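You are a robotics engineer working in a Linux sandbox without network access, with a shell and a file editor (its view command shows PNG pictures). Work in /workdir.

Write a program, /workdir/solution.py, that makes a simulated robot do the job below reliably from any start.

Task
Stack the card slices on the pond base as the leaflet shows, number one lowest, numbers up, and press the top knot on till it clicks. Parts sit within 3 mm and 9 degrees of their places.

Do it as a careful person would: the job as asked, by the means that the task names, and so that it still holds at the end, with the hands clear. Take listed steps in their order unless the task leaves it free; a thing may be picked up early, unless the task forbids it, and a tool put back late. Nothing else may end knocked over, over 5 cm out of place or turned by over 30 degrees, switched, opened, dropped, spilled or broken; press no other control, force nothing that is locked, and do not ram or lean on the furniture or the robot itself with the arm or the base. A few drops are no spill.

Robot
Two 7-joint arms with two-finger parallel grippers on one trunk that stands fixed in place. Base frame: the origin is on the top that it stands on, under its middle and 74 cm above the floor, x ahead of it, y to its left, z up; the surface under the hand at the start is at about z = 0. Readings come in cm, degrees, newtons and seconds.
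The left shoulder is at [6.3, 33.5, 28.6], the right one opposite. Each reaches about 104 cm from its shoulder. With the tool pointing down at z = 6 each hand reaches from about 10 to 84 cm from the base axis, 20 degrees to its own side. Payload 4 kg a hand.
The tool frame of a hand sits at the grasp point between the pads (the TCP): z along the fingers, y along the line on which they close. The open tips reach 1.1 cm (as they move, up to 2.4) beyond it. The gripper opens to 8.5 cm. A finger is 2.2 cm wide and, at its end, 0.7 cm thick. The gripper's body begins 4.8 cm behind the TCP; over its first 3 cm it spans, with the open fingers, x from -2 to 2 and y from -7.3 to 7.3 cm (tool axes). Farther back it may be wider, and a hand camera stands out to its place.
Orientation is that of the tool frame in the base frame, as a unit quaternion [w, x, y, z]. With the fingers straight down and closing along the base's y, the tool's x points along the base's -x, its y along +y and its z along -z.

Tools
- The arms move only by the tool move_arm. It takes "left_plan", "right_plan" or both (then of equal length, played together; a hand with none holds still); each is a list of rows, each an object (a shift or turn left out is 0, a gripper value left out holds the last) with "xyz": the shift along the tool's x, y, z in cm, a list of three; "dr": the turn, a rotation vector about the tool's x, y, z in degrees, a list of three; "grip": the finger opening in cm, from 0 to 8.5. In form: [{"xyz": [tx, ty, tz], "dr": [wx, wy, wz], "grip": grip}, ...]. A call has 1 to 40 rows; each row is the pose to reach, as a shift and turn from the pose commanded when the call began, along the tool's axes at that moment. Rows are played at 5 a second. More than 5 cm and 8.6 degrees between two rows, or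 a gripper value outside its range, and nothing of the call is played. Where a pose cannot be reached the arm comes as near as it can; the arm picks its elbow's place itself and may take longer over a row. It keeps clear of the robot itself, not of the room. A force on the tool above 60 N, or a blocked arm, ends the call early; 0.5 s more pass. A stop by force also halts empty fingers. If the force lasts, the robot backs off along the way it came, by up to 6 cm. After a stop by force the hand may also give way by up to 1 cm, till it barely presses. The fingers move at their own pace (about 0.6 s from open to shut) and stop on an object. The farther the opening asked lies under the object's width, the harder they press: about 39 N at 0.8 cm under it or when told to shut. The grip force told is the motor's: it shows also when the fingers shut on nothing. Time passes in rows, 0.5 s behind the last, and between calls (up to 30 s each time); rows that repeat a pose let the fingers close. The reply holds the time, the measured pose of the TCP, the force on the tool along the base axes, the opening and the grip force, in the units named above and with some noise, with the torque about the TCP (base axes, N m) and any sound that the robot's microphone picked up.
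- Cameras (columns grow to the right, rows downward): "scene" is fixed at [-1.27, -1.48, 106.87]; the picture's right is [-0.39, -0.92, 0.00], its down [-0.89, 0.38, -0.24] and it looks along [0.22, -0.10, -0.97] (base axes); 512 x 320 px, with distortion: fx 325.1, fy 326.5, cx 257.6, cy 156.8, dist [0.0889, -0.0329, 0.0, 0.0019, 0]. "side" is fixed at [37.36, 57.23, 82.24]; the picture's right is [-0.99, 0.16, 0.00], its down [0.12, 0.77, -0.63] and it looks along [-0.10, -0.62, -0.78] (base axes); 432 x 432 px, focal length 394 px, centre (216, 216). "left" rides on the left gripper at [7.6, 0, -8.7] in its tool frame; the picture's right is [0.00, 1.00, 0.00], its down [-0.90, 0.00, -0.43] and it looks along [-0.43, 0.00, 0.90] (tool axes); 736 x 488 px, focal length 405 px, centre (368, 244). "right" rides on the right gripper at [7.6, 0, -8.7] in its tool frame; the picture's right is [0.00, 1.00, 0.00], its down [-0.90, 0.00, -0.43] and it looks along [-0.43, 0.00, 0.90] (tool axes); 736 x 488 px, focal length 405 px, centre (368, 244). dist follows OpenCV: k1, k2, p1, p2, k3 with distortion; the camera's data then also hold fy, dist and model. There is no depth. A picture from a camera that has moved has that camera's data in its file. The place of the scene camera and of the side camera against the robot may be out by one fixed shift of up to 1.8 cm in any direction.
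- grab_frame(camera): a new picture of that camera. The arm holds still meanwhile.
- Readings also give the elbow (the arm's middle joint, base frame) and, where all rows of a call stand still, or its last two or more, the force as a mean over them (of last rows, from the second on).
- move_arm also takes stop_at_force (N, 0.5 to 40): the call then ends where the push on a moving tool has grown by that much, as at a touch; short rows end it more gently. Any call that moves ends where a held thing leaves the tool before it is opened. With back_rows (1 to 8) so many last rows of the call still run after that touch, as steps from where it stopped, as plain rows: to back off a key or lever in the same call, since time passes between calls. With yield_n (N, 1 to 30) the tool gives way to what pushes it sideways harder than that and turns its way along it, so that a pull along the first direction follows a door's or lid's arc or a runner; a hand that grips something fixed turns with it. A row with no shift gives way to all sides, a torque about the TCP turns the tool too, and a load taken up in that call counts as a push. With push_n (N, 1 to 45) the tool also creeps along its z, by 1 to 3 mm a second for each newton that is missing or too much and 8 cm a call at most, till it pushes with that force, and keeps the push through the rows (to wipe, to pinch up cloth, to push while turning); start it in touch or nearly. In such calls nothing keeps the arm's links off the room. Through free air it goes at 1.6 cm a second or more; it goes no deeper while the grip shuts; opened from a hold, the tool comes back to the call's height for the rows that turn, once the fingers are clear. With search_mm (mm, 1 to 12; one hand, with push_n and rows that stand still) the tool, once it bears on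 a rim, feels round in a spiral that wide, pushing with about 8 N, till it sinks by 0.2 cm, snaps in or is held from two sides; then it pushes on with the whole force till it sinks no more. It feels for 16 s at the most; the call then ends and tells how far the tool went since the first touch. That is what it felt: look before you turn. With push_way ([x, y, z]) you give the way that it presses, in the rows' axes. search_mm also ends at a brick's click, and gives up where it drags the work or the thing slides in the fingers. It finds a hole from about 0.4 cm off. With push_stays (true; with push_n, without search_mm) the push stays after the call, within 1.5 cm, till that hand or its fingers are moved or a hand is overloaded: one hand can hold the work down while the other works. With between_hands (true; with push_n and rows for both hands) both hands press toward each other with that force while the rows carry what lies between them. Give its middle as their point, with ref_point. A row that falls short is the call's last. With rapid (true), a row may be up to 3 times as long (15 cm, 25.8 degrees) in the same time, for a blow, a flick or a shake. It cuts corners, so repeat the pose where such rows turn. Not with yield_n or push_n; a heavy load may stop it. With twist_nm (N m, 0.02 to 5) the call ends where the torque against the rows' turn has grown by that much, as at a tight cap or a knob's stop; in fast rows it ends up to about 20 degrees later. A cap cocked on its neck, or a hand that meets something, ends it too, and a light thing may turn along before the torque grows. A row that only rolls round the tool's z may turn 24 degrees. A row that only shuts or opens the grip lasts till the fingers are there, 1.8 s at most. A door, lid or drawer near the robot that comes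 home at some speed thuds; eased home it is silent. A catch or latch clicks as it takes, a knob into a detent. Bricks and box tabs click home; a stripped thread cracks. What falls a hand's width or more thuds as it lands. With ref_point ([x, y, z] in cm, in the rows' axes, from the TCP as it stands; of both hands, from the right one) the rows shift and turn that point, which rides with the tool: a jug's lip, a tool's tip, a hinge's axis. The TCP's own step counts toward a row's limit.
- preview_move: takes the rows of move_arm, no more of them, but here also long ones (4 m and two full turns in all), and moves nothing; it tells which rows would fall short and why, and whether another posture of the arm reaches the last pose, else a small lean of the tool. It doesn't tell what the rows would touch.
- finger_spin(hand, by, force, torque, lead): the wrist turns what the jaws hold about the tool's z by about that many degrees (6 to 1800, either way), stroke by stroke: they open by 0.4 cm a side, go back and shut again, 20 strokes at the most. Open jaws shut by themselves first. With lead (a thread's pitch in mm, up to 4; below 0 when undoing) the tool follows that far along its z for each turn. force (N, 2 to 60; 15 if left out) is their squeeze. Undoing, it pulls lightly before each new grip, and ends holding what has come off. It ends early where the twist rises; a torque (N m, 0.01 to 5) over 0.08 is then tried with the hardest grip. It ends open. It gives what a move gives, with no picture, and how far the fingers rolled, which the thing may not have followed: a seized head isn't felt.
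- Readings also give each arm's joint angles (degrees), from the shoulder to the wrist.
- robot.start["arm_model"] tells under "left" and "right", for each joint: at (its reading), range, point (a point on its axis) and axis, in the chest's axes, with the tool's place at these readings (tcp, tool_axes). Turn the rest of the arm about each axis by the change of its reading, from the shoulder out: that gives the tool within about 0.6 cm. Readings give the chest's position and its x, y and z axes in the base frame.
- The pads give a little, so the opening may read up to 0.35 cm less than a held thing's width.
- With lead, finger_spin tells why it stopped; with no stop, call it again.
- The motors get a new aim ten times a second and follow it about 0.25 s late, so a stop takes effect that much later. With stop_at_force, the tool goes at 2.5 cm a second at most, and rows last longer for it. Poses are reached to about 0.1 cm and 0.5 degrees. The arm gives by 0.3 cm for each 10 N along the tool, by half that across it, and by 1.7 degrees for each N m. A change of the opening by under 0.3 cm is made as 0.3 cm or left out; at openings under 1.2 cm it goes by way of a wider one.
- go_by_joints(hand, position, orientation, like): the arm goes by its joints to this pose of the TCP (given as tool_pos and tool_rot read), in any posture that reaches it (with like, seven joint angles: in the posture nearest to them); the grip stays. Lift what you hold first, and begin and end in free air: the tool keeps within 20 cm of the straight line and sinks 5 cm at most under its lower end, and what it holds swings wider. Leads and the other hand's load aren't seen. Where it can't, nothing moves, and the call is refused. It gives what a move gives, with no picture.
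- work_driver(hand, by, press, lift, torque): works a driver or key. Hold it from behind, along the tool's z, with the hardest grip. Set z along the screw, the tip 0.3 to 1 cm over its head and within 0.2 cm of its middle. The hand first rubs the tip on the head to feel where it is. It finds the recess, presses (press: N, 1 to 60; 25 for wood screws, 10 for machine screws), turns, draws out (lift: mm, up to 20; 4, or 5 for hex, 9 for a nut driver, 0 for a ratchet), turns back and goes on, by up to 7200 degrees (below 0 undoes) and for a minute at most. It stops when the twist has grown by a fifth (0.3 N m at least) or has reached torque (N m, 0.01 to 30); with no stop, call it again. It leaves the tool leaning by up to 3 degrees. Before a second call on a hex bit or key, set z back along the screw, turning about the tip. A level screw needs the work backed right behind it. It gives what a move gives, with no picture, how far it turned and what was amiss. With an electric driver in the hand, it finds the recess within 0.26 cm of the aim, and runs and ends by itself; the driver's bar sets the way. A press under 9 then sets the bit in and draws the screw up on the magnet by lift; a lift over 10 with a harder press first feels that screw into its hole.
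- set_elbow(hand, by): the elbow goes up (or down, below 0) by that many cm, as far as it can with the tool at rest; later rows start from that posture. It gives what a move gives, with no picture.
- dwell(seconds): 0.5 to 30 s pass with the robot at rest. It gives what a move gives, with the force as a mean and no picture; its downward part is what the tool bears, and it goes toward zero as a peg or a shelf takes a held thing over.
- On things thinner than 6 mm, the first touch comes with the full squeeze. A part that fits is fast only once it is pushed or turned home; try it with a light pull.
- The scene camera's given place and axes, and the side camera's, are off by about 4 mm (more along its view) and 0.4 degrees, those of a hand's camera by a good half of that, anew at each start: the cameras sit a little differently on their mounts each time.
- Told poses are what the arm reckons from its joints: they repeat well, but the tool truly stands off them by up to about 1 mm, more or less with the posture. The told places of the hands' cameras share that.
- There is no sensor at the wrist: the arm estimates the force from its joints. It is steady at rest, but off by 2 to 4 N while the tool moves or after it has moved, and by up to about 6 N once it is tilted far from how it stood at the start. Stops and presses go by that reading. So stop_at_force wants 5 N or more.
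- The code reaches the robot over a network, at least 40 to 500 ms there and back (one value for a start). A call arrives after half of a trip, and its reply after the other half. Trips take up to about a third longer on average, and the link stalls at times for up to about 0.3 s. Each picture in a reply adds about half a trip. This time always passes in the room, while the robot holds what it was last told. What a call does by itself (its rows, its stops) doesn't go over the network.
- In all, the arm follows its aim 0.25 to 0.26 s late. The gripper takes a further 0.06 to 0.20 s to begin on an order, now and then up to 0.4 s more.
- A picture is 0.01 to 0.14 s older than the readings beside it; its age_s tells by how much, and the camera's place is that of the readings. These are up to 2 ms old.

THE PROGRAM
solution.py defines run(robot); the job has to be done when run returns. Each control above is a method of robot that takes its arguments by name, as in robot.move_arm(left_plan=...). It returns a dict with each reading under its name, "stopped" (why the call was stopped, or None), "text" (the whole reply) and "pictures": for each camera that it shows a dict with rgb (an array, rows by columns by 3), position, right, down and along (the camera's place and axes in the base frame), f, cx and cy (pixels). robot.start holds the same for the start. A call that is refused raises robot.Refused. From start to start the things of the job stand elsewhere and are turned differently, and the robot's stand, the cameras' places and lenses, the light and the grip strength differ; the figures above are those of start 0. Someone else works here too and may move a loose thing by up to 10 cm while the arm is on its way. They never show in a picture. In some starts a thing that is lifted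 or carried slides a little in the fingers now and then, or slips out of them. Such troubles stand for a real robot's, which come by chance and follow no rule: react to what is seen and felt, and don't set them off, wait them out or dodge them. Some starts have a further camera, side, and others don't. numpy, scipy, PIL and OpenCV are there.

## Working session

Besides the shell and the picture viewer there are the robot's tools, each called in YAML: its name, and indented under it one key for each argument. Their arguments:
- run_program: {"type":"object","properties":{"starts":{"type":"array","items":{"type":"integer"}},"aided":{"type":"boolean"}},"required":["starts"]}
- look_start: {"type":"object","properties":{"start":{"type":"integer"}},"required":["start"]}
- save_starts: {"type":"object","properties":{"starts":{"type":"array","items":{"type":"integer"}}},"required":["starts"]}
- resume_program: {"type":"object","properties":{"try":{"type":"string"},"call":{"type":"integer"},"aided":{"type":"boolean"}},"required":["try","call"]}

Start 0 reads:
time_s: 0.0
left_tool_pos: [45.91, 2.92, 36.37]
left_tool_rot: [0.0, -0.001, 1.0, 0.0]
left_contact_force: [0.0, 0.0, 0.0]
left_moment: [0.0, 0.0, 0.0]
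left_opening: 8.51
left_finger_force: 0.2
left_joint angles: [28.2, 27.2, -15.9, 61.6, 7.2, 92.1, 137.8]
left_elbow: [23.0, 24.5, 66.11]
right_tool_pos: [42.56, -33.85, 31.86]
right_tool_rot: [0.001, 0.0, 1.0, 0.0]
right_contact_force: [0.0, 0.0, 0.0]
right_moment: [0.0, 0.0, 0.0]
right_opening: 8.51
right_finger_force: 0.0
right_joint angles: [119.1, -39.6, 78.4, 97.1, 38.7, 91.8, 137.4]
right_elbow: [19.81, -55.51, 61.4]
chest position: [-0.0, 0.0, 28.6]
chest axes: [[1.0, 0.0004, 0.0], [-0.0004, 1.0, 0.0], [0.0, 0.0, 1.0]]
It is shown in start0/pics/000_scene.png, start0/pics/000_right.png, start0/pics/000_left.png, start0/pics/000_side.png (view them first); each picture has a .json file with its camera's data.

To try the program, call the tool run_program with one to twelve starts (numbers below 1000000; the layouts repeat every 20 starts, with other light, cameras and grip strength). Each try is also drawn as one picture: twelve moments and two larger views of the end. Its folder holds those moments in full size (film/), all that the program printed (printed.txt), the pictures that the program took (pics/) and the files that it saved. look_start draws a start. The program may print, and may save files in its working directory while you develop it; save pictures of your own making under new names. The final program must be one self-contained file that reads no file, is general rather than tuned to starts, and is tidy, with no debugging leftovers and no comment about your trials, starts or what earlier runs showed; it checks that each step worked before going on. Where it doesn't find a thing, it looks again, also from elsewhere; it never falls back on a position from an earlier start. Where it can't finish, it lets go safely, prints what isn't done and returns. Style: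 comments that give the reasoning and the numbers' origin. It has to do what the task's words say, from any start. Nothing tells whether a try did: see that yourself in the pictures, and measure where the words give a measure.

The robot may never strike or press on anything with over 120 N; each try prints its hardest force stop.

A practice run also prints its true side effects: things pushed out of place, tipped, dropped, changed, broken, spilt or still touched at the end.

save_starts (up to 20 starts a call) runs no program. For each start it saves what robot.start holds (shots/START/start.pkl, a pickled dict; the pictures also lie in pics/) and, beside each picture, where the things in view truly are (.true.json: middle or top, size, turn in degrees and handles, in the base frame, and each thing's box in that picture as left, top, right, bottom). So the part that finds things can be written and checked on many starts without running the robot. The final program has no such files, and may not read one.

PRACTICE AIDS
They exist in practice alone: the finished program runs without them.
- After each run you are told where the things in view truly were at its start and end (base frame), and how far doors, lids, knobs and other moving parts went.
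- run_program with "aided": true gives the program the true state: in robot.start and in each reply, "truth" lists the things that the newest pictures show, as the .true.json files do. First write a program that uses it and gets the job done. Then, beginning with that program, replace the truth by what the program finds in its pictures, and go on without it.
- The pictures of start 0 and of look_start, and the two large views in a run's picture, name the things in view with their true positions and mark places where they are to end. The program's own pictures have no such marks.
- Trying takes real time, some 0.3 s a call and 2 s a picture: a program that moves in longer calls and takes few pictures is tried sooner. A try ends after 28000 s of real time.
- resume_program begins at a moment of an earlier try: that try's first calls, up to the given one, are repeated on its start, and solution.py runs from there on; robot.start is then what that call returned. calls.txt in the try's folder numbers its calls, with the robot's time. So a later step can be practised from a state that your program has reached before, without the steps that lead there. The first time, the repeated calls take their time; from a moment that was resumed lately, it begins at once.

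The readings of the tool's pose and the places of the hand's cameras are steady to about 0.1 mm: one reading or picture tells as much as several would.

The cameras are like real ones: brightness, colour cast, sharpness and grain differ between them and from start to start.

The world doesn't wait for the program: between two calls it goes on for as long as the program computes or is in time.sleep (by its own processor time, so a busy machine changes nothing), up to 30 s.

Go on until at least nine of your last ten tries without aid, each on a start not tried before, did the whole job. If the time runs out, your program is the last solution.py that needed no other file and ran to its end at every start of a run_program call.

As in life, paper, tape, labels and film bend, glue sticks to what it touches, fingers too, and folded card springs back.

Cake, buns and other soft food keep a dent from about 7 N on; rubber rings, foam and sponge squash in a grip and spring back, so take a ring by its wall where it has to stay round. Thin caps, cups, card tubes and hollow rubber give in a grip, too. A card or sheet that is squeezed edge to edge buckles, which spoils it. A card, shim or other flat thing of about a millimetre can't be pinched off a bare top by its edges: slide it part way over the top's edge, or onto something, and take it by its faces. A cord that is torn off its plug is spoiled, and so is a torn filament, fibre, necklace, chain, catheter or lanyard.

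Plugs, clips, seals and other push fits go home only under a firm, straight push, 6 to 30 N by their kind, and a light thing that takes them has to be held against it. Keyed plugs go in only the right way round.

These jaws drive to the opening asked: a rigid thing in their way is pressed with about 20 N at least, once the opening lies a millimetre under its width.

```bash
cd /workdir; ls -laR . | head -50; cat start0/pics/*.json; nproc; free -g; python3 -c "import cv2, scipy, numpy; print(cv2.__version__, scipy.__version__, numpy.__version__)"
```

```text
.:
total 16
drwxr-xr-x  4 agent agent 4096 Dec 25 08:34 .
drwxr-xr-x 22 root  root  4096 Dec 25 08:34 ..
drwxr-xr-x  2 agent agent 4096 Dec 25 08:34 pics
drwxr-xr-x  3 agent agent 4096 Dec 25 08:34 start0

./pics:
total 8
drwxr-xr-x 2 agent agent 4096 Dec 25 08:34 .
drwxr-xr-x 4 agent agent 4096 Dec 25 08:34 ..

./start0:
total 12
drwxr-xr-x 3 agent agent 4096 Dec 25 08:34 .
drwxr-xr-x 4 agent agent 4096 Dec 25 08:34 ..
drwxr-xr-x 2 agent agent 4096 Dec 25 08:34 pics

./start0/pics:
total 1484
drwxr-xr-x 2 agent agent   4096 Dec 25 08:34 .
drwxr-xr-x 3 agent agent   4096 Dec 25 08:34 ..
-rw-r--r-- 1 agent agent    191 Jan  1  1970 000_left.json
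-rw-r--r-- 1 agent agent 545942 Jan  1  1970 000_left.png
-rw-r--r-- 1 agent agent    193 Jan  1  1970 000_right.json
-rw-r--r-- 1 agent agent 389071 Jan  1  1970 000_right.png
-rw-r--r-- 1 agent agent    270 Jan  1  1970 000_scene.json
-rw-r--r-- 1 agent agent 271288 Jan  1  1970 000_scene.png
-rw-r--r-- 1 agent agent    194 Jan  1  1970 000_side.json
-rw-r--r-- 1 agent agent 281387 Jan  1  1970 000_side.png
{"position": [38.31, 2.94, 45.08], "right": [0.0011, 1.0, 0.0011], "down": [0.9024, -0.0014, 0.4308], "along": [0.4308, 0.0005, -0.9024], "f": 405.3, "cx": 368.0, "cy": 244.0, "age_s": 0.036}{"position": [35.06, -33.93, 40.66], "right": [0.0022, 1.0, 0.0014], "down": [0.9021, -0.0026, 0.4317], "along": [0.4317, 0.0003, -0.9021], "f": 405.3, "cx": 368.0, "cy": 244.0, "age_s": 0.026}{"position": [-1.27, -1.48, 106.87], "right": [-0.3924, -0.9198, 0.0], "down": [-0.8922, 0.3807, -0.2431], "along": [0.2236, -0.0954, -0.97], "f": 325.1, "cx": 257.6, "cy": 156.8, "fy": 326.5, "dist": [0.0889, -0.0329, 0.0, 0.0019, 0], "model": "radial", "age_s": 0.098}{"position": [37.36, 57.23, 82.24], "right": [-0.9877, 0.1562, 0.0], "down": [0.1218, 0.7703, -0.626], "along": [-0.0978, -0.6183, -0.7798], "f": 393.9, "cx": 216.0, "cy": 216.0, "age_s": 0.071}2
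               total        used        free      shared  buff/cache   available
Mem:               3           0           3           0           0           3
Swap:              0           0           0
4.12.0 1.16.1 2.3.5
```

View /workdir/start0/pics/000_scene.png

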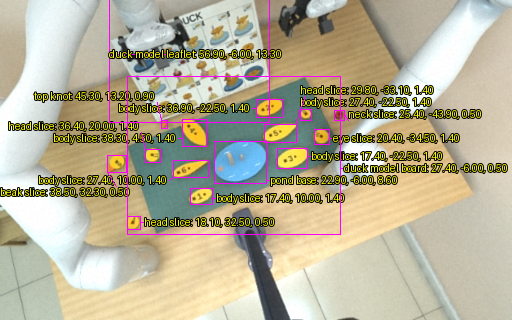

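View /workdir/start0/pics/000_right.png

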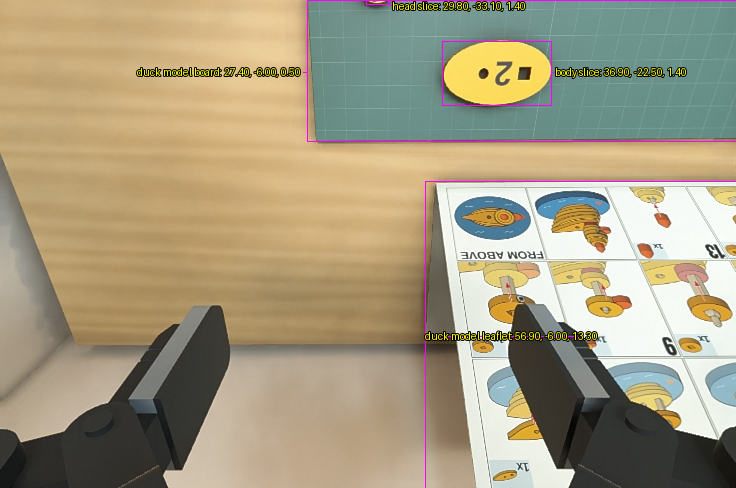

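View /workdir/start0/pics/000_left.png

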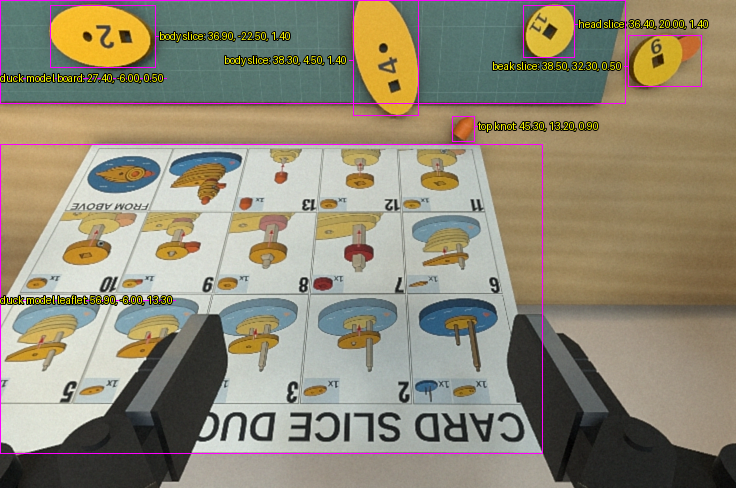

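View /workdir/start0/pics/000_side.png

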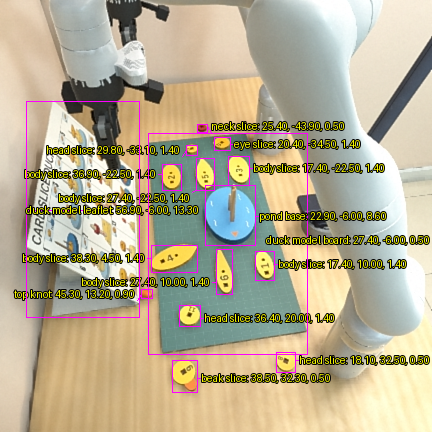

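save_starts:
  starts: [0,1,2,3,4,5,6,7,8,9,10,11,12,13,14,15,16,17,18,19]

```text
shots/0: start.pkl, pics/000_scene.true.json, pics/000_right.true.json, pics/000_left.true.json, pics/000_side.true.json
shots/1: start.pkl, pics/000_scene.true.json, pics/000_right.true.json, pics/000_left.true.json, pics/000_side.true.json
shots/2: start.pkl, pics/000_scene.true.json, pics/000_right.true.json, pics/000_left.true.json, pics/000_side.true.json
shots/3: start.pkl, pics/000_scene.true.json, pics/000_right.true.json, pics/000_left.true.json, pics/000_side.true.json
shots/4: start.pkl, pics/000_scene.true.json, pics/000_right.true.json, pics/000_left.true.json, pics/000_side.true.json
shots/5: start.pkl, pics/000_scene.true.json, pics/000_right.true.json, pics/000_left.true.json, pics/000_side.true.json
shots/6: start.pkl, pics/000_scene.true.json, pics/000_right.true.json, pics/000_left.true.json, pics/000_side.true.json
shots/7: start.pkl, pics/000_scene.true.json, pics/000_right.true.json, pics/000_left.true.json, pics/000_side.true.json
shots/8: start.pkl, pics/000_scene.true.json, pics/000_right.true.json, pics/000_left.true.json, pics/000_side.true.json
shots/9: start.pkl, pics/000_scene.true.json, pics/000_right.true.json, pics/000_left.true.json, pics/000_side.true.json
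shots/10: start.pkl, pics/000_scene.true.json, pics/000_right.true.json, pics/000_left.true.json, pics/000_side.true.json
shots/11: start.pkl, pics/000_scene.true.json, pics/000_right.true.json, pics/000_left.true.json, pics/000_side.true.json
shots/12: start.pkl, pics/000_scene.true.json, pics/000_right.true.json, pics/000_left.true.json, pics/000_side.true.json
shots/13: start.pkl, pics/000_scene.true.json, pics/000_right.true.json, pics/000_left.true.json, pics/000_side.true.json
shots/14: start.pkl, pics/000_scene.true.json, pics/000_right.true.json, pics/000_left.true.json, pics/000_side.true.json
shots/15: start.pkl, pics/000_scene.true.json, pics/000_right.true.json, pics/000_left.true.json, pics/000_side.true.json
shots/16: start.pkl, pics/000_scene.true.json, pics/000_right.true.json, pics/000_left.true.json, pics/000_side.true.json
shots/17: start.pkl, pics/000_scene.true.json, pics/000_right.true.json, pics/000_left.true.json, pics/000_side.true.json
shots/18: start.pkl, pics/000_scene.true.json, pics/000_right.true.json, pics/000_left.true.json, pics/000_side.true.json
shots/19: start.pkl, pics/000_scene.true.json, pics/000_right.true.json, pics/000_left.true.json, pics/000_side.true.json
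```

```bash
cd /workdir; ls shots/0/pics; cat shots/0/pics/000_scene.true.json; echo; python3 -c "
import pickle
s=pickle.load(open('shots/0/start.pkl','rb'))
for k,v in s.items():
    if k!='pictures': print(k, v)
for k,v in s['pictures'].items():
    print(k,{a:(b if a!='rgb' else b.shape) for a,b in v.items()})
"
```

```text
000_left.json
000_left.png
000_left.true.json
000_right.json
000_right.png
000_right.true.json
000_scene.json
000_scene.png
000_scene.true.json
000_side.json
000_side.png
000_side.true.json
{"time_s": 0.0, "things": [{"name": "body slice", "centre": [17.4, 10.0, 1.4], "size": [7.4, 4.0, 1.0], "yaw": -90.0, "tilt": 0, "foot_top_z": [0.9, 1.9], "box": [190, 188, 212, 204]}, {"name": "body slice", "centre": [36.9, -22.5, 1.4], "size": [9.4, 5.2, 1.0], "yaw": -90.0, "tilt": 0, "foot_top_z": [0.9, 1.9], "box": [256, 99, 282, 117]}, {"name": "body slice", "centre": [17.4, -22.5, 1.4], "size": [10.8, 5.8, 1.0], "yaw": -90.0, "tilt": 0, "foot_top_z": [0.9, 1.9], "box": [277, 148, 307, 168]}, {"name": "body slice", "centre": [38.3, 4.5, 1.4], "size": [11.8, 5.6, 1.0], "yaw": -161.0, "tilt": 0, "foot_top_z": [0.9, 1.9], "box": [182, 119, 206, 146]}, {"name": "body slice", "centre": [27.4, -22.5, 1.4], "size": [12.0, 4.8, 1.0], "yaw": -90.0, "tilt": 0, "foot_top_z": [0.9, 1.9], "box": [264, 124, 296, 142]}, {"name": "body slice", "centre": [27.4, 10.0, 1.4], "size": [11.9, 3.6, 1.0], "yaw": -90.0, "tilt": 0, "foot_top_z": [0.9, 1.9], "box": [173, 160, 208, 177]}, {"name": "neck slice", "centre": [25.4, -43.9, 0.5], "size": [3.0, 3.0, 1.0], "yaw": 28.0, "tilt": 0, "foot_top_z": [0.0, 1.0], "box": [334, 110, 344, 120]}, {"name": "head slice", "centre": [18.1, 32.5, 0.5], "size": [3.8, 3.8, 1.0], "yaw": 57.0, "tilt": 0, "foot_top_z": [0.0, 1.0], "box": [127,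 216, 140, 229]}, {"name": "beak slice", "centre": [38.5, 32.3, 0.5], "size": [6.2, 4.5, 1.0], "yaw": -65.0, "tilt": 0, "foot_top_z": [0.0, 1.0], "box": [107, 155, 126, 172]}, {"name": "eye slice", "centre": [20.4, -34.5, 1.4], "size": [4.8, 4.8, 1.0], "yaw": 130.0, "tilt": 0, "foot_top_z": [0.9, 1.9], "box": [314, 129, 329, 144]}, {"name": "head slice", "centre": [36.4, 20.0, 1.4], "size": [4.4, 4.4, 1.0], "yaw": -29.0, "tilt": 0, "foot_top_z": [0.9, 1.9], "box": [145, 149, 160, 162]}, {"name": "head slice", "centre": [29.8, -33.1, 1.4], "size": [3.3, 3.3, 1.0], "yaw": 100.0, "tilt": 0, "foot_top_z": [0.9, 1.9], "box": [300, 109, 311, 120]}, {"name": "top knot", "centre": [45.3, 13.2, 0.9], "size": [1.8, 1.8, 2.2], "yaw": 59.0, "tilt": 88, "foot_top_z": [-0.4, 2.1], "box": [161, 120, 167, 128]}, {"name": "duck model leaflet", "centre": [56.9, -6.0, 13.3], "size": [42.0, 19.3, 26.5], "yaw": -90.0, "tilt": 0, "foot_top_z": [0.0, 26.5], "box": [109, -9, 269, 122]}, {"name": "duck model board", "centre": [27.4, -6.0, 0.5], "size": [66.0, 31.0, 0.9], "yaw": -90.0, "tilt": 0, "foot_top_z": [0.0, 0.9], "box": [127, 76, 340, 234]}, {"name": "pond base", "centre": [22.9, -6.0, 8.6], "size": [17.6, 12.8, 15.3], "yaw": -90.0, "tilt": 0, "foot_top_z": [0.9, 16.2], "box": [214, 141, 266, 183]}]}
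stopped None
text time_s: 0.0
left_tool_pos: [45.91, 2.92, 36.37]
left_tool_rot: [0.0, -0.001, 1.0, 0.0]
left_contact_force: [0.0, 0.0, 0.0]
left_moment: [0.0, 0.0, 0.0]
left_opening: 8.51
left_finger_force: 0.2
left_joint angles: [28.2, 27.2, -15.9, 61.6, 7.2, 92.1, 137.8]
left_elbow: [23.0, 24.5, 66.11]
right_tool_pos: [42.56, -33.85, 31.86]
right_tool_rot: [0.001, 0.0, 1.0, 0.0]
right_contact_force: [0.0, 0.0, 0.0]
right_moment: [0.0, 0.0, 0.0]
right_opening: 8.51
right_finger_force: 0.0
right_joint angles: [119.1, -39.6, 78.4, 97.1, 38.7, 91.8, 137.4]
right_elbow: [19.81, -55.51, 61.4]
chest position: [-0.0, 0.0, 28.6]
chest axes: [[1.0, 0.0004, 0.0], [-0.0004, 1.0, 0.0], [0.0, 0.0, 1.0]]
time_s 0.0
left_tool_pos [45.91, 2.92, 36.37]
left_tool_rot [0.0, -0.001, 1.0, 0.0]
left_contact_force [0.0, 0.0, 0.0]
left_moment [0.0, 0.0, 0.0]
left_opening 8.51
left_finger_force 0.2
left_joint angles [28.2, 27.2, -15.9, 61.6, 7.2, 92.1, 137.8]
left_elbow [23.0, 24.5, 66.11]
right_tool_pos [42.56, -33.85, 31.86]
right_tool_rot [0.001, 0.0, 1.0, 0.0]
right_contact_force [0.0, 0.0, 0.0]
right_moment [0.0, 0.0, 0.0]
right_opening 8.51
right_finger_force 0.0
right_joint angles [119.1, -39.6, 78.4, 97.1, 38.7, 91.8, 137.4]
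right_elbow [19.81, -55.51, 61.4]
chest position [-0.0, 0.0, 28.6]
chest axes [[1.0, 0.0004, 0.0], [-0.0004, 1.0, 0.0], [0.0, 0.0, 1.0]]
arm_model {'left': {'at': [28.2, 27.17, -15.92, 61.63, 7.2, 92.07, 137.79], 'range': [[-175.0, 175.0], [-126.0, 126.0], [-175.0, 175.0], [2.0, 145.0], [-175.0, 175.0], [-117.0, 117.0], [-175.0, 175.0]], 'point': [[6.0, 33.0, -12.83], [6.25, 33.47, 0.0], [15.02, 29.5, 18.72], [23.06, 24.49, 37.52], [38.07, 10.04, 38.36], [45.9, 2.92, 38.74], [45.89, 2.9, 22.0]], 'axis': [[0.0, 0.0, -1.0], [0.4726, 0.8813, 0.0], [0.4024, -0.2158, 0.8897], [0.6695, 0.7322, -0.1253], [0.7406, -0.671, 0.0365], [0.6714, 0.7411, 0.0001], [0.0002, -0.0001, -1.0]], 'slides': [False, False, False, False, False, False, False], 'tcp': [45.9, 2.9, 7.79], 'tool_axes': [[-1.0, -0.0007, -0.0002], [-0.0007, 1.0, -0.0001], [0.0002, -0.0001, -1.0]]}, 'right': {'at': [119.12, -39.64, 78.35, 97.06, 38.73, 91.83, 137.39], 'range': [[-175.0, 175.0], [-126.0, 126.0], [-175.0, 175.0], [2.0, 145.0], [-175.0, 175.0], [-117.0, 117.0], [-175.0, 175.0]], 'point': [[6.0, -33.0, -12.83], [6.47, -32.74, 0.0], [13.56, -44.15, 16.2], [19.74, -55.52, 32.8], [34.73, -41.07, 33.89], [42.52, -33.89, 34.24], [42.53, -33.87, 17.5]], 'axis': [[0.0, 0.0, 1.0], [-0.8736, -0.4866, 0.0], [-0.3104, 0.5573, -0.7701], [-0.5434, 0.5606, 0.6248], [-0.7359, -0.6763, -0.0331], [-0.6767, 0.7363, -0.0006], [-0.0012, -0.0003, 1.0]], 'slides': [False, False, False, False, False, False, False], 'tcp': [42.54, -33.87, 3.29], 'tool_axes': [[-1.0, 0.0005, -0.0012], [0.0005, 1.0, 0.0004], [0.0012, 0.0003, -1.0]]}}
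scene {'position': array([ -1.27,  -1.48, 106.87]), 'right': array([-0.3924, -0.9198,  0.    ]), 'down': array([-0.8922,  0.3807, -0.2431]), 'along': array([ 0.2236, -0.0954, -0.97  ]), 'f': 325.1, 'cx': 257.6, 'cy': 156.8, 'fy': 326.5, 'dist': array([ 0.0889, -0.0329,  0.    ,  0.0019,  0.    ]), 'model': 'radial', 'age_s': 0.098, 'rgb': (320, 512, 3)}
right {'position': array([ 35.06, -33.93,  40.66]), 'right': array([0.0022, 1.    , 0.0014]), 'down': array([ 0.9021, -0.0026,  0.4317]), 'along': array([ 4.317e-01,  3.000e-04, -9.021e-01]), 'f': 405.3, 'cx': 368.0, 'cy': 244.0, 'age_s': 0.026, 'rgb': (488, 736, 3)}
left {'position': array([38.31,  2.94, 45.08]), 'right': array([0.0011, 1.    , 0.0011]), 'down': array([ 0.9024, -0.0014,  0.4308]), 'along': array([ 4.308e-01,  5.000e-04, -9.024e-01]), 'f': 405.3, 'cx': 368.0, 'cy': 244.0, 'age_s': 0.036, 'rgb': (488, 736, 3)}
side {'position': array([37.36, 57.23, 82.24]), 'right': array([-0.9877,  0.1562,  0.    ]), 'down': array([ 0.1218,  0.7703, -0.626 ]), 'along': array([-0.0978, -0.6183, -0.7798]), 'f': 393.9, 'cx': 216.0, 'cy': 216.0, 'age_s': 0.071, 'rgb': (432, 432, 3)}
```

```bash
cd /workdir; mkdir -p tmp; cat > tmp/ov.py <<'E'
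import pickle, json, numpy as np, cv2, glob
ims=[]
for i in range(20):
    s=pickle.load(open(f'shots/{i}/start.pkl','rb'))
    t=json.load(open(f'shots/{i}/pics/000_scene.true.json'))
    print('---',i, list(s['pictures'].keys()), s['left_tool_pos'], s['right_tool_pos'], s['left_tool_rot'],s['right_tool_rot'], s['chest position'])
    if i<20:
      for th in t['things']:
        if i<3 or 'slice' not in th['name']: print('   ',th['name'],th['centre'],th['size'],th['yaw'],th['tilt'])
    ims.append(s['pictures']['scene']['rgb'])
print([im.shape for im in ims])
H=max(i.shape[0] for i in ims);W=max(i.shape[1] for i in ims)
for k in range(2):
  big=np.zeros((H*4,W*3,3),np.uint8)
  for j,im in enumerate(ims[k*10:k*10+10]):
    big[(j//3)*H:(j//3)*H+im.shape[0],(j%3)*W:(j%3)*W+im.shape[1]]=im
  cv2.imwrite(f'tmp/ov{k}.png',big[...,::-1])
E
python3 tmp/ov.py
```

```text
--- 0 ['scene', 'right', 'left', 'side'] [45.91, 2.92, 36.37] [42.56, -33.85, 31.86] [0.0, -0.001, 1.0, 0.0] [0.001, 0.0, 1.0, 0.0] [-0.0, 0.0, 28.6]
    body slice [17.4, 10.0, 1.4] [7.4, 4.0, 1.0] -90.0 0
    body slice [36.9, -22.5, 1.4] [9.4, 5.2, 1.0] -90.0 0
    body slice [17.4, -22.5, 1.4] [10.8, 5.8, 1.0] -90.0 0
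    body slice [38.3, 4.5, 1.4] [11.8, 5.6, 1.0] -161.0 0
    body slice [27.4, -22.5, 1.4] [12.0, 4.8, 1.0] -90.0 0
    body slice [27.4, 10.0, 1.4] [11.9, 3.6, 1.0] -90.0 0
    neck slice [25.4, -43.9, 0.5] [3.0, 3.0, 1.0] 28.0 0
    head slice [18.1, 32.5, 0.5] [3.8, 3.8, 1.0] 57.0 0
    beak slice [38.5, 32.3, 0.5] [6.2, 4.5, 1.0] -65.0 0
    eye slice [20.4, -34.5, 1.4] [4.8, 4.8, 1.0] 130.0 0
    head slice [36.4, 20.0, 1.4] [4.4, 4.4, 1.0] -29.0 0
    head slice [29.8, -33.1, 1.4] [3.3, 3.3, 1.0] 100.0 0
    top knot [45.3, 13.2, 0.9] [1.8, 1.8, 2.2] 59.0 88
    duck model leaflet [56.9, -6.0, 13.3] [42.0, 19.3, 26.5] -90.0 0
    duck model board [27.4, -6.0, 0.5] [66.0, 31.0, 0.9] -90.0 0
    pond base [22.9, -6.0, 8.6] [17.6, 12.8, 15.3] -90.0 0
--- 1 ['scene', 'right', 'left', 'side'] [48.64, 24.22, 26.03] [47.34, -26.74, 27.04] [0.0, 0.0, 1.0, 0.0] [0.0, 0.0, 1.0, -0.001] [0.01, 0.01, 28.57]
    body slice [27.4, 20.0, 1.4] [7.4, 4.0, 1.0] -90.0 0
    body slice [46.9, -12.5, 1.4] [9.4, 5.2, 1.0] -90.0 0
    body slice [27.4, -12.5, 1.4] [10.8, 5.8, 1.0] -90.0 0
    body slice [48.9, 16.1, 1.4] [11.8, 5.6, 1.0] 114.0 0
    body slice [37.4, -12.5, 1.4] [12.0, 4.8, 1.0] -90.0 0
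    body slice [37.4, 20.0, 1.4] [11.9, 3.6, 1.0] -90.0 0
    neck slice [52.5, -27.1, 1.4] [3.0, 3.0, 1.0] -95.0 0
    head slice [21.4, 42.9, 0.5] [3.8, 3.8, 1.0] -56.0 0
    beak slice [54.3, 41.4, 0.5] [6.2, 4.5, 1.0] -47.0 0
    eye slice [28.3, -23.1, 1.4] [4.8, 4.8, 1.0] -77.0 0
    head slice [51.3, 32.9, 1.4] [4.4, 4.4, 1.0] -33.0 0
    head slice [34.9, -28.2, 1.4] [3.3, 3.3, 1.0] -136.0 0
    top knot [52.3, 1.7, 1.8] [1.8, 1.8, 2.2] 18.0 90
    duck model leaflet [66.7, 2.0, 13.3] [42.0, 19.3, 26.5] -90.0 0
    duck model board [37.4, 4.0, 0.5] [66.0, 31.0, 0.9] -90.0 0
    pond base [32.9, 4.0, 8.6] [17.6, 12.8, 15.3] -90.0 0
--- 2 ['scene', 'right', 'left', 'side'] [42.74, 16.77, 30.29] [49.56, -22.16, 30.4] [-0.001, -0.002, 1.0, 0.0] [0.0, 0.0, 1.0, 0.0] [0.01, 0.01, 28.57]
    body slice [22.4, 20.0, 1.4] [7.4, 4.0, 1.0] -90.0 0
    body slice [41.9, -12.5, 1.4] [9.4, 5.2, 1.0] -90.0 0
    body slice [22.4, -12.5, 1.4] [10.8, 5.8, 1.0] -90.0 0
    body slice [42.5, 13.0, 1.4] [11.8, 5.6, 1.0] -149.0 0
    body slice [32.4, -12.5, 1.4] [12.0, 4.8, 1.0] -90.0 0
    body slice [32.4, 20.0, 1.4] [11.9, 3.6, 1.0] -90.0 0
    neck slice [38.8, -35.0, 0.5] [3.0, 3.0, 1.0] -41.0 0
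    head slice [22.4, 32.0, 1.4] [3.8, 3.8, 1.0] -90.0 0
    beak slice [47.0, 28.1, 1.4] [6.2, 4.5, 1.0] -145.0 0
    eye slice [11.9, -23.2, 0.5] [4.8, 4.8, 1.0] -81.0 0
    head slice [41.5, 38.5, 1.0] [4.4, 4.4, 1.0] -29.0 14
    head slice [42.4, -24.5, 1.4] [3.3, 3.3, 1.0] -110.0 0
    top knot [47.1, 4.8, 1.8] [1.8, 1.8, 2.2] -36.0 90
    duck model leaflet [61.9, 4.0, 13.3] [42.0, 19.3, 26.5] -90.0 0
    duck model board [32.4, 4.0, 0.5] [66.0, 31.0, 0.9] -90.0 0
    pond base [27.9, 4.0, 8.6] [17.6, 12.8, 15.3] -90.0 0
--- 3 ['scene', 'right', 'left', 'side'] [41.72, 19.19, 33.45] [48.42, -24.64, 28.86] [0.0, -0.001, 1.0, -0.001] [0.0, 0.0, 1.0, 0.0] [-0.01, -0.02, 28.6]
    top knot [52.4, -7.9, 1.8] [1.8, 1.8, 2.2] -149.0 90
    pond base [32.9, 9.0, 8.6] [17.6, 12.8, 15.3] -90.0 0
    duck model board [37.4, 9.0, 0.5] [66.0, 31.0, 0.9] -90.0 0
    duck model leaflet [65.8, 10.2, 13.3] [42.0, 19.3, 26.5] -92.0 0
--- 4 ['scene', 'right', 'left', 'side'] [45.04, 9.28, 31.79] [37.6, -26.46, 33.19] [-0.001, 0.0, 1.0, 0.0] [0.0, -0.001, 1.0, 0.0] [-0.01, -0.0, 28.59]
    top knot [55.0, 9.8, 0.9] [1.8, 1.8, 2.2] 33.0 88
    duck model leaflet [66.9, -6.0, 13.3] [42.0, 19.3, 26.5] -90.0 0
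    pond base [32.9, -6.0, 8.6] [17.6, 12.8, 15.3] -90.0 0
    duck model board [37.4, -6.0, 0.5] [66.0, 31.0, 0.9] -90.0 0
--- 5 ['scene', 'right', 'left', 'side'] [47.72, 25.98, 26.08] [43.87, -13.63, 34.15] [0.0, -0.001, 1.0, 0.0] [-0.001, -0.001, 1.0, 0.0] [-0.02, -0.01, 28.58]
    top knot [45.2, -3.3, 0.9] [1.8, 1.8, 2.2] -35.0 88
    duck model leaflet [56.9, 14.0, 13.3] [42.0, 19.3, 26.5] -90.0 0
    duck model board [27.4, 14.0, 0.5] [66.0, 31.0, 0.9] -90.0 0
    pond base [22.9, 14.0, 8.6] [17.6, 12.8, 15.3] -90.0 0
--- 6 ['scene', 'right', 'left', 'side'] [42.07, 18.52, 30.34] [49.22, -23.06, 27.28] [-0.001, 0.0, 1.0, 0.0] [0.001, 0.0, 1.0, 0.0] [-0.0, -0.0, 28.59]
    top knot [42.5, -6.1, 1.8] [1.8, 1.8, 2.2] -40.0 90
    duck model leaflet [56.9, 9.0, 13.3] [42.0, 19.3, 26.5] -90.0 0
    duck model board [27.4, 9.0, 0.5] [66.0, 31.0, 0.9] -90.0 0
    pond base [22.9, 9.0, 8.6] [17.6, 12.8, 15.3] -90.0 0
--- 7 ['scene', 'right', 'left', 'side'] [49.28, 35.79, 31.16] [37.58, -1.91, 31.73] [0.0, -0.001, 1.0, 0.0] [0.0, -0.001, 1.0, 0.0] [0.03, 0.02, 28.57]
    top knot [49.5, 23.2, 0.9] [1.8, 1.8, 2.2] -4.0 126
    duck model leaflet [61.9, 14.0, 13.3] [42.0, 19.3, 26.5] -90.0 0
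    pond base [27.9, 14.0, 8.6] [17.6, 12.8, 15.3] -90.0 0
    duck model board [32.4, 14.0, 0.5] [66.0, 31.0, 0.9] -90.0 0
--- 8 ['scene', 'right', 'left', 'side'] [45.06, 9.05, 28.04] [52.44, -38.89, 27.59] [0.0, 0.0, 1.0, 0.0] [0.0, -0.001, 1.0, 0.0] [-0.01, 0.01, 28.57]
    top knot [50.8, -5.1, 1.8] [1.8, 1.8, 2.2] 152.0 90
    pond base [32.9, -6.0, 8.6] [17.6, 12.8, 15.3] -90.0 0
    duck model board [37.4, -6.0, 0.5] [66.0, 31.0, 0.9] -90.0 0
    duck model leaflet [66.8, -11.1, 13.3] [42.0, 19.3, 26.5] -90.0 0
--- 9 ['scene', 'right', 'left', 'side'] [46.21, 42.22, 31.09] [44.93, -9.95, 32.04] [0.0, 0.0, 1.0, 0.0] [0.0, 0.0, 1.0, 0.0] [-0.01, 0.02, 28.58]
    top knot [44.6, 11.1, 0.9] [1.8, 1.8, 2.2] -107.0 88
    duck model leaflet [56.9, 14.0, 13.3] [42.0, 19.3, 26.5] -90.0 0
    duck model board [27.4, 14.0, 0.5] [66.0, 31.0, 0.9] -90.0 0
    pond base [22.9, 14.0, 8.6] [17.6, 12.8, 15.3] -90.0 0
--- 10 ['scene', 'right', 'left', 'side'] [36.76, 8.0, 33.6] [45.64, -29.53, 28.53] [-0.001, 0.0, 1.0, 0.0] [0.001, 0.0, 1.0, 0.0] [-0.02, -0.01, 28.58]
    top knot [47.6, -0.3, 1.8] [1.8, 1.8, 2.2] 92.0 90
    pond base [27.9, -1.0, 8.6] [17.6, 12.8, 15.3] -90.0 0
    duck model board [32.4, -1.0, 0.5] [66.0, 31.0, 0.9] -90.0 0
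    duck model leaflet [61.9, -1.0, 13.3] [42.0, 19.3, 26.5] -90.0 0
--- 11 ['scene', 'right', 'left', 'side'] [42.98, 33.3, 27.65] [37.51, -2.97, 36.16] [0.001, -0.001, 1.0, 0.0] [0.0, 0.0, 1.0, 0.0] [0.0, 0.02, 28.58]
    top knot [42.9, 19.8, 1.8] [1.8, 1.8, 2.2] 94.0 90
    duck model leaflet [60.7, 11.8, 13.3] [42.0, 19.3, 26.5] -93.0 0
    duck model board [32.4, 14.0, 0.5] [66.0, 31.0, 0.9] -90.0 0
    pond base [27.9, 14.0, 8.6] [17.6, 12.8, 15.3] -90.0 0
--- 12 ['scene', 'right', 'left', 'side'] [52.09, 37.11, 27.27] [36.88, -7.5, 35.61] [0.0, 0.0, 1.0, 0.0] [0.0, 0.0, 1.0, 0.0] [0.02, 0.01, 28.58]
    top knot [54.6, -0.9, 0.9] [1.8, 1.8, 2.2] -71.0 88
    duck model leaflet [66.9, 14.0, 13.3] [42.0, 19.3, 26.5] -90.0 0
    duck model board [37.4, 14.0, 0.5] [66.0, 31.0, 0.9] -90.0 0
    pond base [32.9, 14.0, 8.6] [17.6, 12.8, 15.3] -90.0 0
--- 13 ['scene', 'right', 'left', 'side'] [46.93, 33.54, 27.97] [37.18, -5.7, 36.2] [0.0, -0.001, 1.0, 0.0] [-0.001, -0.002, 1.0, -0.001] [0.0, -0.01, 28.58]
    top knot [47.3, 24.5, 0.9] [1.8, 1.8, 2.2] 98.0 88
    duck model leaflet [55.3, -0.8, 13.3] [42.0, 19.3, 26.5] -88.0 0
    pond base [22.9, 9.0, 8.6] [17.6, 12.8, 15.3] -90.0 0
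    duck model board [27.4, 9.0, 0.5] [66.0, 31.0, 0.9] -90.0 0
--- 14 ['scene', 'right', 'left', 'side'] [43.27, 15.52, 26.88] [48.89, -23.76, 27.46] [0.0, 0.0, 1.0, 0.0] [0.001, 0.0, 1.0, 0.0] [0.04, -0.01, 28.56]
    top knot [52.4, -12.2, 1.8] [1.8, 1.8, 2.2] 80.0 90
    pond base [32.9, 4.0, 8.6] [17.6, 12.8, 15.3] -90.0 0
    duck model board [37.4, 4.0, 0.5] [66.0, 31.0, 0.9] -90.0 0
    duck model leaflet [66.9, 4.0, 13.3] [42.0, 19.3, 26.5] -90.0 0
--- 15 ['scene', 'right', 'left', 'side'] [48.16, 25.12, 26.43] [43.71, -14.41, 31.75] [0.0, 0.0, 1.0, 0.0] [0.0, 0.0, 1.0, 0.0] [-0.01, -0.0, 28.57]
    top knot [45.6, 7.1, 1.8] [1.8, 1.8, 2.2] -121.0 90
    duck model leaflet [61.9, 9.0, 13.3] [42.0, 19.3, 26.5] -90.0 0
    duck model board [32.4, 9.0, 0.5] [66.0, 31.0, 0.9] -90.0 0
    pond base [27.9, 9.0, 8.6] [17.6, 12.8, 15.3] -90.0 0
--- 16 ['scene', 'right', 'left', 'side'] [48.46, 24.59, 32.44] [44.52, -11.5, 30.61] [0.0, 0.0, 1.0, 0.0] [0.0, 0.0, 1.0, 0.0] [0.01, -0.01, 28.57]
    top knot [50.5, 1.9, 0.9] [1.8, 1.8, 2.2] -41.0 88
    duck model leaflet [61.7, 9.9, 13.3] [42.0, 19.3, 26.5] -91.0 0
    duck model board [32.4, 9.0, 0.5] [66.0, 31.0, 0.9] -90.0 0
    pond base [27.9, 9.0, 8.6] [17.6, 12.8, 15.3] -90.0 0
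--- 17 ['scene', 'right', 'left', 'side'] [48.68, 24.18, 25.64] [43.13, -15.88, 32.52] [0.0, 0.0, 1.0, -0.001] [0.001, 0.0, 1.0, 0.0] [-0.01, 0.01, 28.57]
    top knot [46.2, -4.2, 0.9] [1.8, 1.8, 2.2] 25.0 126
    duck model leaflet [56.9, 9.0, 13.3] [42.0, 19.3, 26.5] -90.0 0
    duck model board [27.4, 9.0, 0.5] [66.0, 31.0, 0.9] -90.0 0
    pond base [22.9, 9.0, 8.6] [17.6, 12.8, 15.3] -90.0 0
--- 18 ['scene', 'right', 'left', 'side'] [45.98, 1.36, 36.35] [35.98, -28.65, 34.36] [0.0, 0.0, 1.0, -0.001] [0.0, 0.001, 1.0, -0.001] [-0.0, 0.0, 28.58]
    top knot [49.4, -23.4, 0.9] [1.8, 1.8, 2.2] -80.0 88
    duck model leaflet [61.9, -1.0, 13.3] [42.0, 19.3, 26.5] -90.0 0
    duck model board [32.4, -1.0, 0.5] [66.0, 31.0, 0.9] -90.0 0
    pond base [27.9, -1.0, 8.6] [17.6, 12.8, 15.3] -90.0 0
--- 19 ['scene', 'right', 'left', 'side'] [44.38, 11.89, 27.9] [37.21, -26.99, 35.97] [0.0, 0.002, 1.0, 0.0] [0.0, 0.0, 1.0, 0.0] [-0.01, 0.0, 28.57]
    top knot [47.4, 5.6, 1.8] [1.8, 1.8, 2.2] 126.0 88
    pond base [32.9, -1.0, 8.6] [17.6, 12.8, 15.3] -90.0 0
    duck model board [37.4, -1.0, 0.5] [66.0, 31.0, 0.9] -90.0 0
    duck model leaflet [66.6, -1.8, 13.3] [42.0, 19.3, 26.5] -89.0 0
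[(320, 512, 3), (320, 512, 3), (320, 512, 3), (320, 512, 3), (320, 512, 3), (320, 512, 3), (320, 512, 3), (320, 512, 3), (320, 512, 3), (320, 512, 3), (320, 512, 3), (320, 512, 3), (320, 512, 3), (320, 512, 3), (320, 512, 3), (320, 512, 3), (320, 512, 3), (320, 512, 3), (320, 512, 3), (320, 512, 3)]
```

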